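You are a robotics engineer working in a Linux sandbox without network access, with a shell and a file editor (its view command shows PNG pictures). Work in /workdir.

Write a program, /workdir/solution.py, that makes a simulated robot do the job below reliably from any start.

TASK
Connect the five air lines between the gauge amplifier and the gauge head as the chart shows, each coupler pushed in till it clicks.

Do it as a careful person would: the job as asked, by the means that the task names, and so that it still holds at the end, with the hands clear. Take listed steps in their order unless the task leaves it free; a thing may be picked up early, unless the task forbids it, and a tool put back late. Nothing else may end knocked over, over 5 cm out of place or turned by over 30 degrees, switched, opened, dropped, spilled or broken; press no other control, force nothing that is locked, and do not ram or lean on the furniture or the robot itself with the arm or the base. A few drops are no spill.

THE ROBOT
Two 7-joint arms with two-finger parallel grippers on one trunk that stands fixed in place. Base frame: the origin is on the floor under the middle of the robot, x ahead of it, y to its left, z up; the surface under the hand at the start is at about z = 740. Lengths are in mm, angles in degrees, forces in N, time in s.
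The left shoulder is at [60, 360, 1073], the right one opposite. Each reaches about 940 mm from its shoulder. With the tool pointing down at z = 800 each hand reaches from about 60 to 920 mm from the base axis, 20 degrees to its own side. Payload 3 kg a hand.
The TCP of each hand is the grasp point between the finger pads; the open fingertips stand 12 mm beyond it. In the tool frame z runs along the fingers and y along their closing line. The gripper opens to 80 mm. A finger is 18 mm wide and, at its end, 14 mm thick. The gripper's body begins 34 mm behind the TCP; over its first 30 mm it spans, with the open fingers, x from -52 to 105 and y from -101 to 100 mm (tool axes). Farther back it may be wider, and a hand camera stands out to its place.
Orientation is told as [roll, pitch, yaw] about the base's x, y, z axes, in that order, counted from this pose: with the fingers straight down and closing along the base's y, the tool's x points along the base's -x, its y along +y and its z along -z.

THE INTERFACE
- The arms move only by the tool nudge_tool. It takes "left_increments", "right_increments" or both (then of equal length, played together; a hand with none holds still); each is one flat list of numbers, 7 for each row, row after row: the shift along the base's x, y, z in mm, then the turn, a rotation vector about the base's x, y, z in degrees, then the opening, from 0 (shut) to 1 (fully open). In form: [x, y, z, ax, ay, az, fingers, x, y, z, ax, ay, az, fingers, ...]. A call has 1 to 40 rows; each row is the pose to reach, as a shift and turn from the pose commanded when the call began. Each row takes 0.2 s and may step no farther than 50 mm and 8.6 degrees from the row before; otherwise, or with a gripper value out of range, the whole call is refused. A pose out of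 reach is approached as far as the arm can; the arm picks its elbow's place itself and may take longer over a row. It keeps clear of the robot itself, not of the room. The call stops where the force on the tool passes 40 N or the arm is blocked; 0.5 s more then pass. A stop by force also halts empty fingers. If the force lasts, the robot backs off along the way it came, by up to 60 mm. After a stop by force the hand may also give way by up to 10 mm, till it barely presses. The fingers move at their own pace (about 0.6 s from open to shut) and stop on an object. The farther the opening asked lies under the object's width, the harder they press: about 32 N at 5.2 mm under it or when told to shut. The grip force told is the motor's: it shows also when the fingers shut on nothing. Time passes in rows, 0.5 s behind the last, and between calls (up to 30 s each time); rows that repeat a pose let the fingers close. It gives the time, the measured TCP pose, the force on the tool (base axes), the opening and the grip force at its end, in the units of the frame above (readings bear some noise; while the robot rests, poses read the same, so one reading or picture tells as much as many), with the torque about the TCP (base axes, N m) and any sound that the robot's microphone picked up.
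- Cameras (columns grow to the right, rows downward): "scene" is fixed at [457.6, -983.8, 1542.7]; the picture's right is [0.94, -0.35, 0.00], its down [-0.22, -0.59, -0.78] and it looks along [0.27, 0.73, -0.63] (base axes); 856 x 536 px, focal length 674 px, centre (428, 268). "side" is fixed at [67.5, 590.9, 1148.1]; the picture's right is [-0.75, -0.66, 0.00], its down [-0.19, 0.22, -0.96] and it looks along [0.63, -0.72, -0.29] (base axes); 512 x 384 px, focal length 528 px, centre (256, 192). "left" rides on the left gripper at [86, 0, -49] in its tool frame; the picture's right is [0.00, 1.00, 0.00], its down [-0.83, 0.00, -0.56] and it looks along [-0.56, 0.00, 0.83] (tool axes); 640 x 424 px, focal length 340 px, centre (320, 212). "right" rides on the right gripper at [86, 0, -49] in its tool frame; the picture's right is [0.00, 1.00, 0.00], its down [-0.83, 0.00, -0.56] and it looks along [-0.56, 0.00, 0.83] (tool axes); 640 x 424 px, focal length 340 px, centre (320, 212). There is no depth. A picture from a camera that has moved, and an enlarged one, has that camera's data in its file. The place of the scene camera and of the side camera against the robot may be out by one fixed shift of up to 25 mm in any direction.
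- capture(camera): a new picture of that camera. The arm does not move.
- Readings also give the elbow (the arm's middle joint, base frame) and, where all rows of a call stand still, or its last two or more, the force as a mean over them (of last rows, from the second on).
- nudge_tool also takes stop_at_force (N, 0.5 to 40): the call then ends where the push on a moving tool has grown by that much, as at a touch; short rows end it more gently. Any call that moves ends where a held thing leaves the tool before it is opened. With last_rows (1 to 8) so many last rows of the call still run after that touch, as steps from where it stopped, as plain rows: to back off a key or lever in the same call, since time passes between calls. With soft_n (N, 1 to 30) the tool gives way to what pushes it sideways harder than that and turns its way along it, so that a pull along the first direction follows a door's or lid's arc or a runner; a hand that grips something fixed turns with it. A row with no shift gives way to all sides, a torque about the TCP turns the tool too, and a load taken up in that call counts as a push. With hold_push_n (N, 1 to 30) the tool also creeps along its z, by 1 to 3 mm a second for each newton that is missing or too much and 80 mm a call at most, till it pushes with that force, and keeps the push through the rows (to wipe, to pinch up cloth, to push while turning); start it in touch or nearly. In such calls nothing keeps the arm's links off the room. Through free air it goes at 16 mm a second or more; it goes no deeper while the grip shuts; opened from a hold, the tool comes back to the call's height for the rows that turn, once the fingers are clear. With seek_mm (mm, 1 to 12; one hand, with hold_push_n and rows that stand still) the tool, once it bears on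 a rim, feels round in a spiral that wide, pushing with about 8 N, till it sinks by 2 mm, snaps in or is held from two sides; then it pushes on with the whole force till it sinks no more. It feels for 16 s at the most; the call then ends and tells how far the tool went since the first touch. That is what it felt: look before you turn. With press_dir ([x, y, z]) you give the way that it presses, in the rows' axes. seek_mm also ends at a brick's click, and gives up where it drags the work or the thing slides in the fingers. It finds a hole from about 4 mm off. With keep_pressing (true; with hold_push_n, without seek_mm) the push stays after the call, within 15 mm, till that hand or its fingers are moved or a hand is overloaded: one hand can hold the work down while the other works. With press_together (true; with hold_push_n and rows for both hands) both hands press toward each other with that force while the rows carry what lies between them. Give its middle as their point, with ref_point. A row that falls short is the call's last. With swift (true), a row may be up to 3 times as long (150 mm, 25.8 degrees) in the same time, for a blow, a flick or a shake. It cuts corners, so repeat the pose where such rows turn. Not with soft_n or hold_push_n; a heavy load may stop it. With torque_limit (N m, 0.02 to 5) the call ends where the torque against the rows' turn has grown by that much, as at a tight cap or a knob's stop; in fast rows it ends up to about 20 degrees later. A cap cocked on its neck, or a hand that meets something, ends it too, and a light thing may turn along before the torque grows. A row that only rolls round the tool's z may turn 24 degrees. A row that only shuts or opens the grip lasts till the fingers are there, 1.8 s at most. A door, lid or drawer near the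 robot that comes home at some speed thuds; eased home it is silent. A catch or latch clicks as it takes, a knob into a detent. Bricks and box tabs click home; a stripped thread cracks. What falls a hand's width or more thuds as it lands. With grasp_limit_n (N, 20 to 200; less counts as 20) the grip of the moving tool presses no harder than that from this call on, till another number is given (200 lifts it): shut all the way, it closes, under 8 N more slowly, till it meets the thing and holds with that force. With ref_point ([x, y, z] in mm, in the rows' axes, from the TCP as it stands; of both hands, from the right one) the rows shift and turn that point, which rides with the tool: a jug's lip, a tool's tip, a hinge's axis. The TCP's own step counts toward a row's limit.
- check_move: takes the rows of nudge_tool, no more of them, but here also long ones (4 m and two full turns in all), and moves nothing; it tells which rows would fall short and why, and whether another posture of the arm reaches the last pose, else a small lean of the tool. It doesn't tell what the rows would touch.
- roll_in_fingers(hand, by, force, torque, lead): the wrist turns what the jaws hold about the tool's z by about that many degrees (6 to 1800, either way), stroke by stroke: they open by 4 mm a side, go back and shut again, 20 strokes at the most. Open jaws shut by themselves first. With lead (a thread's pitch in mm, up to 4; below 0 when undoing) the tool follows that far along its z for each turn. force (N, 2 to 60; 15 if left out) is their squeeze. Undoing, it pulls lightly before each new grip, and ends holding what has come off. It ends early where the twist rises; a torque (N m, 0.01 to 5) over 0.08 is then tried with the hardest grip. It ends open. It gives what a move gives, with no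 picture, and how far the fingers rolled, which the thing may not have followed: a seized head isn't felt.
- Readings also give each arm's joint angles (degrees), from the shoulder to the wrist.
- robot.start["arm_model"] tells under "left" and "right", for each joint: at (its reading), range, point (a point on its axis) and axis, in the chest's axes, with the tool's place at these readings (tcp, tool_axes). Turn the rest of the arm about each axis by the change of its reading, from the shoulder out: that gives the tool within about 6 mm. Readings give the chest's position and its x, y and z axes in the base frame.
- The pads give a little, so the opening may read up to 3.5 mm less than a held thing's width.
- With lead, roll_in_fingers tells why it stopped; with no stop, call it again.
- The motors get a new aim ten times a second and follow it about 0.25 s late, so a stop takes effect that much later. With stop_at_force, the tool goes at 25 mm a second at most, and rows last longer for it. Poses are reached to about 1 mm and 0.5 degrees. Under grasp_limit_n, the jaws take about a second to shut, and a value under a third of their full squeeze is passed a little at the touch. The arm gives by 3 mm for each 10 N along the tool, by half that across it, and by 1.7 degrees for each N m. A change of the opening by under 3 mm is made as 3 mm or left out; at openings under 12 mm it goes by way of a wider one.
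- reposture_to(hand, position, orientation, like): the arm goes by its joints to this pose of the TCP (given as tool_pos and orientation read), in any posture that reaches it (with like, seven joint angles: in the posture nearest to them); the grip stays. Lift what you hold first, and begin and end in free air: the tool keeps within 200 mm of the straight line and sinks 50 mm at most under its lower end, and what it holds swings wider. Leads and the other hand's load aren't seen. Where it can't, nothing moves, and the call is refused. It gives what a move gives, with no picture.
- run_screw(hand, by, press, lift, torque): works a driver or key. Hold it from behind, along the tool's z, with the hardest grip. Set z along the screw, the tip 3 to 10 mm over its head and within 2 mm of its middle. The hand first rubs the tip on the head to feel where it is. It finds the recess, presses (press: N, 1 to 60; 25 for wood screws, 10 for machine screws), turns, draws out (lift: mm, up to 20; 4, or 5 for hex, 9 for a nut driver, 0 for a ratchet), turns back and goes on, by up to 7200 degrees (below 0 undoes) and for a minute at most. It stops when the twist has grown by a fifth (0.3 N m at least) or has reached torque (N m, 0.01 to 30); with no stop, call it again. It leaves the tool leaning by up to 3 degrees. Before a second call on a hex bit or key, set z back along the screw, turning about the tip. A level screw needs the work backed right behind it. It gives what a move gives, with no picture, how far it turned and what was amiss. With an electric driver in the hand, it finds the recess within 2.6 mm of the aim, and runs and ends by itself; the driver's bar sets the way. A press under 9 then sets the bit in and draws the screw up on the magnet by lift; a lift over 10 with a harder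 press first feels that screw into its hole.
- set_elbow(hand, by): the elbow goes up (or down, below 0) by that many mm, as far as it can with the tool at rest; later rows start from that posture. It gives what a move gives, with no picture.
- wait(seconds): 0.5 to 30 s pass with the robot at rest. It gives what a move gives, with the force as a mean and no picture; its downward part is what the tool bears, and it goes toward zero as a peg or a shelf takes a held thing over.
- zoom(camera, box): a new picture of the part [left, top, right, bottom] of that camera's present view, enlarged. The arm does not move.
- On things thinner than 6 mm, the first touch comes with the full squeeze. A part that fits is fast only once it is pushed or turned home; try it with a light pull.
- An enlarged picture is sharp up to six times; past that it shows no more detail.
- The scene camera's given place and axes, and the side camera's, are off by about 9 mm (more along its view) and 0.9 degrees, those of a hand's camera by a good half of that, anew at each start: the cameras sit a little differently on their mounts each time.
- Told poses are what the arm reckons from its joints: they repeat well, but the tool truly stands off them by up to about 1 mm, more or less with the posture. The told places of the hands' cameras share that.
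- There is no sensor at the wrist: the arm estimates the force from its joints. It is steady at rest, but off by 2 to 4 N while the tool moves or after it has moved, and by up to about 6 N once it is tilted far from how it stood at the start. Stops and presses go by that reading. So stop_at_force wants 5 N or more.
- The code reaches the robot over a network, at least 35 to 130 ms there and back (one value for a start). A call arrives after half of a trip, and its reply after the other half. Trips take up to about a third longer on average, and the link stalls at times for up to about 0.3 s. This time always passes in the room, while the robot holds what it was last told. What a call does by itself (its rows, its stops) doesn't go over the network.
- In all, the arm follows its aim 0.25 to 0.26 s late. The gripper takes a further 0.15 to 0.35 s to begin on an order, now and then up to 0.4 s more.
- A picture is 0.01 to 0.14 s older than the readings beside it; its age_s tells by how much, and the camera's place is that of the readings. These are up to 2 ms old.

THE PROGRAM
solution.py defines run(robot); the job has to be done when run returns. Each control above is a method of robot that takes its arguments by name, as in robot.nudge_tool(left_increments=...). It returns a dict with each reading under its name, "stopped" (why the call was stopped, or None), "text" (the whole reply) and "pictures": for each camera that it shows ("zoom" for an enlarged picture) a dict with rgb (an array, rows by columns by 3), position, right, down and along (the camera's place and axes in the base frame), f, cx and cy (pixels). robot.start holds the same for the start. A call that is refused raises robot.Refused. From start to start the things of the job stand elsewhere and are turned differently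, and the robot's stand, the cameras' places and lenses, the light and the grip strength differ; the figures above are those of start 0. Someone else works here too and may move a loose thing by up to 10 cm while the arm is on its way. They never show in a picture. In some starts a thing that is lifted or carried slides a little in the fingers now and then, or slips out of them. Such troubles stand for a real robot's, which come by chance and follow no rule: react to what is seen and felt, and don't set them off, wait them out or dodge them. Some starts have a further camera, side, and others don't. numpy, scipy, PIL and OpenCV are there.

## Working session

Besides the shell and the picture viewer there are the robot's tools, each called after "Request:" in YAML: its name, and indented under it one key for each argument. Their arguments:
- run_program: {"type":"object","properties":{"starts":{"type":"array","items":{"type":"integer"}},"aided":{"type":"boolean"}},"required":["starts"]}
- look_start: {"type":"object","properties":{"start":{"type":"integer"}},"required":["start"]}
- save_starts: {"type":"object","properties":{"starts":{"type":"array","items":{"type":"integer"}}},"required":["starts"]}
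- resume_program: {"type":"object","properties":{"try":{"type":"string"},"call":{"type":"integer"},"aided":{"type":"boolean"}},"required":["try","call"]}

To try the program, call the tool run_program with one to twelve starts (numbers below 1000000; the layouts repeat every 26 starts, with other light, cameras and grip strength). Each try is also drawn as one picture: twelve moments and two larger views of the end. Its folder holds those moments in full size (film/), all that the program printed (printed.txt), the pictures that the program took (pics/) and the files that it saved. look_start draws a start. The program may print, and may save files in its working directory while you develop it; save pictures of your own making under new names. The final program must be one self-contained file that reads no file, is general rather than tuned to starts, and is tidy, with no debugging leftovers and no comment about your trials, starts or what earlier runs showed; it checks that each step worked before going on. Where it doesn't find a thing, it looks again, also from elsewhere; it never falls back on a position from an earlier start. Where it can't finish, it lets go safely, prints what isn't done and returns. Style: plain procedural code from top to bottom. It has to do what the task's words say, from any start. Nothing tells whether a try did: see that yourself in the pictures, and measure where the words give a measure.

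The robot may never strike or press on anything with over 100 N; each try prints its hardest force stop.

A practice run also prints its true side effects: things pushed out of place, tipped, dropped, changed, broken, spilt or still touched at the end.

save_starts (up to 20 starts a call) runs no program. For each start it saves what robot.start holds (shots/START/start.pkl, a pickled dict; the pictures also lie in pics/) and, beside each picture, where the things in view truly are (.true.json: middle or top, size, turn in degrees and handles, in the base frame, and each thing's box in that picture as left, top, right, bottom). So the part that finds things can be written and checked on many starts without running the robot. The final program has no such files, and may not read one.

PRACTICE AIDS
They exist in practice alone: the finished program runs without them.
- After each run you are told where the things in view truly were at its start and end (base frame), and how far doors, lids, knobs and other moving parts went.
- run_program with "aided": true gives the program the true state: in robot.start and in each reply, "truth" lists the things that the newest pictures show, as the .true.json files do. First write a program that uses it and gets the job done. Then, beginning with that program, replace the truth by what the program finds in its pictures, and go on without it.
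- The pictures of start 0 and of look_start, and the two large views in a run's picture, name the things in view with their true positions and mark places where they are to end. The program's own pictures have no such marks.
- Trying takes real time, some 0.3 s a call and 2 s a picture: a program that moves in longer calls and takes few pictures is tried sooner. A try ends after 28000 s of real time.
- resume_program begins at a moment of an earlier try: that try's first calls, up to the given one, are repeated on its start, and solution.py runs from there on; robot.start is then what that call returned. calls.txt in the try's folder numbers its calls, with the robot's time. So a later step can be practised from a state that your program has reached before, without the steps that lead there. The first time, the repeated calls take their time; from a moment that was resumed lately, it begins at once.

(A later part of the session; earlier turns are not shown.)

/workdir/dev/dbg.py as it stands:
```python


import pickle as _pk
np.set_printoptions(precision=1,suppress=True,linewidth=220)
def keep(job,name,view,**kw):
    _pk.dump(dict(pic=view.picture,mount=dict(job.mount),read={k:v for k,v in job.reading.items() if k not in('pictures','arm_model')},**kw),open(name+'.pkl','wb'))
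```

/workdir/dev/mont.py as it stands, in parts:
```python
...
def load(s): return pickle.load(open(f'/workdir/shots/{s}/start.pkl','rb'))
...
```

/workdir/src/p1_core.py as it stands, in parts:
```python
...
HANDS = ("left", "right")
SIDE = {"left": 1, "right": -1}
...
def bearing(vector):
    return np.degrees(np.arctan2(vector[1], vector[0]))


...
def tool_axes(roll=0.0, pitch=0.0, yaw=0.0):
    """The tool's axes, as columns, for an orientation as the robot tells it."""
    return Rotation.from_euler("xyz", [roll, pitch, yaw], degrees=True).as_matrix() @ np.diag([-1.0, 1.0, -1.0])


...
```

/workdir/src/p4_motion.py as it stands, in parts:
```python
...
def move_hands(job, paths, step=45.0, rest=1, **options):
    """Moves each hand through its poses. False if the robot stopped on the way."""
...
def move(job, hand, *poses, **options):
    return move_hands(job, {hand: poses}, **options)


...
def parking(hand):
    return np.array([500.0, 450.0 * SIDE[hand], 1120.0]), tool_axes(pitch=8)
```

```bash
cd /workdir && python3 - <<'E'
import pickle
d=pickle.load(open('/workdir/shots/0/start.pkl','rb'))
for h in ('left','right'):
    m=d['arm_model'][h]; print(h,[j['range'] for j in m['joints']] if isinstance(m,dict) and 'joints' in m else m)
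E
cat > dev/e17.py <<'E'
def run(robot):
    job=Record(robot=robot,reading=robot.start,opening=dict(left=80,right=80),mount=dict(left=np.zeros(6),right=np.zeros(6)))
    move_hands(job,{h:[parking(h)] for h in HANDS})
    for h in HANDS:
        for x,y in ((470,430),(470,100),(750,450),(700,0),(600,-150)):
            p=np.array([x,y*SIDE[h],860.]); move(job,h,(p,tool_axes(0,-8,0))); out=[]
            for sg in (1,-1):
                ok=0
                for yaw in range(90,181,15):
                    rows=[]
                    for k in range(1,9): rows+=[0,0,-100*k/8,0,0,sg*yaw*k/8,1]
                    t=robot.check_move(**{h+'_increments':rows})['text']
                    if 'every row is in reach' in t: ok=yaw
                    else: break
                out.append(sg*ok)
            print(h,p,out,job.reading[h+" joints allow a turn about the tool's z of"],job.reading[h+'_joint angles'][-1],'bearing %.0f'%bearing(p-[60,360*SIDE[h],0]))
        move(job,h,parking(h))
E
cat src/p1_core.py src/p4_motion.py dev/dbg.py dev/e17.py > solution.py
```

```text
left {'at': [13.5, 1.48, 7.57, 121.55, -0.22, 57.0, 21.19], 'range': [[-164.0, 164.0], [-99.0, 99.0], [-164.0, 164.0], [6.0, 174.0], [-164.0, 164.0], [-33.0, 179.0], [-209.0, 119.0]], 'point': [[60.0, 360.0, 0.0], [60.0, 360.0, 0.0], [67.9, 358.1, 315.9], [144.9, 328.4, 313.8], [487.1, 196.1, 173.7], [487.1, 196.1, 173.7], [569.1, 164.3, 66.7]], 'axis': [[0.0, 0.0, -1.0], [0.2334, 0.9724, 0.0], [-0.0251, 0.006, -0.9997], [0.3595, 0.9331, -0.0034], [-0.7818, 0.3032, 0.5449], [0.3614, 0.9324, -0.0002], [0.0005, 0.0001, 1.0]], 'slides': [False, False, False, False, False, False, False], 'tcp': [569.1, 164.3, -33.3], 'tool_axes': [[-1.0, 0.0, 0.0005], [0.0, 1.0, -0.0001], [-0.0005, -0.0001, -1.0]]}
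right {'at': [-0.03, -27.29, 4.02, 139.86, 2.07, 67.48, 2.83], 'range': [[-164.0, 164.0], [-99.0, 99.0], [-164.0, 164.0], [6.0, 174.0], [-164.0, 164.0], [-33.0, 179.0], [-209.0, 119.0]], 'point': [[60.0, -360.0, 0.0], [60.0, -360.0, 0.0], [-84.9, -359.9, 280.8], [-11.7, -354.2, 318.6], [373.9, -332.6, 247.0], [373.9, -332.6, 247.0], [461.6, -328.3, 139.9]], 'axis': [[0.0, 0.0, 1.0], [0.0005, 1.0, 0.0], [-0.4585, 0.0002, 0.8887], [-0.0617, 0.9976, -0.0321], [0.922, 0.0447, -0.3845], [-0.0479, 0.9989, 0.0012], [-0.0017, 0.0011, -1.0]], 'slides': [False, False, False, False, False, False, False], 'tcp': [461.4, -328.2, 39.9], 'tool_axes': [[-1.0, 0.0015, 0.0017], [0.0015, 1.0, 0.0011], [-0.0017, 0.0011, -1.0]]}
```

Request:
run_program:
  starts: [23]

```text
start 23: the program ran to its end; ended at 47 s after 129 calls; force stops 0; side effects: none; picture: runs/020_start23/film.png
truly, at the start (base frame, mm): blue air line middle [619.0, 26.0, 743.0]; blue coupler middle [633.0, 302.0, 747.0], turned 177.0 degrees; blue coupler middle [607.0, -249.0, 747.0], turned -178.0 degrees; red air line middle [615.0, -146.0, 744.0]; red coupler middle [603.0, 129.0, 747.0], turned 169.0 degrees; red coupler middle [636.0, -422.0, 747.0], turned -177.0 degrees; yellow air line middle [719.0, 77.0, 743.0]; yellow coupler middle [740.0, 353.0, 747.0], turned 179.0 degrees; yellow coupler middle [635.0, -181.0, 750.0], turned 146.0 degrees; green air line middle [530.0, -24.0, 743.0]; green coupler middle [554.0, 253.0, 747.0], turned 175.0 degrees; green coupler middle [507.0, -301.0, 747.0], turned 175.0 degrees; white air line middle [722.0, -166.0, 743.0]; white coupler middle [698.0, 111.0, 747.0], turned -175.0 degrees; white coupler middle [748.0, -443.0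, 747.0], turned -175.0 degrees; gauge head middle [841.0, -173.0, 795.0], turned -89.0 degrees
truly, at the end (base frame, mm): blue air line middle [619.0, 26.0, 743.0]; blue coupler middle [633.0, 302.0, 747.0], turned 177.0 degrees; blue coupler middle [607.0, -249.0, 747.0], turned -178.0 degrees; red air line middle [615.0, -146.0, 744.0]; red coupler middle [603.0, 129.0, 747.0], turned 169.0 degrees; red coupler middle [636.0, -422.0, 747.0], turned -177.0 degrees; yellow air line middle [719.0, 77.0, 743.0]; yellow coupler middle [740.0, 353.0, 747.0], turned 179.0 degrees; yellow coupler middle [635.0, -181.0, 750.0], turned 146.0 degrees; green air line middle [530.0, -24.0, 743.0]; green coupler middle [554.0, 253.0, 747.0], turned 175.0 degrees; green coupler middle [507.0, -301.0, 747.0], turned 175.0 degrees; white air line middle [722.0, -166.0, 743.0]; white coupler middle [698.0, 111.0, 747.0], turned -175.0 degrees; white coupler middle [748.0, -443.0, 747.0], turned -175.0 degrees
left [470. 430. 860.] [180, -180] [190.0, -130.0] -15.0 bearing 10
left [470. 100. 860.] [135, -180] [290.0, -80.0] 46.1 bearing -32
left [750. 450. 860.] [150, -180] [230.0, -150.0] -8.3 bearing 7
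left [700.   0. 860.] [105, -180] [270.0, -110.0] 35.1 bearing -29
left [ 600. -150.  860.] [90, -180] [280.0, -90.0] 50.4 bearing -43
right [ 470. -430.  860.] [180, -180] [130.0, -190.0] -15.2 bearing -10
right [ 470. -100.  860.] [180, -135] [80.0, -290.0] 46.8 bearing 32
right [ 750. -450.  860.] [180, -150] [150.0, -230.0] -6.9 bearing -7
right [700.   0. 860.] [180, -105] [110.0, -270.0] 35.5 bearing 29
right [600. 150. 860.] [180, -90] [90.0, -280.0] 51.1 bearing 43
```

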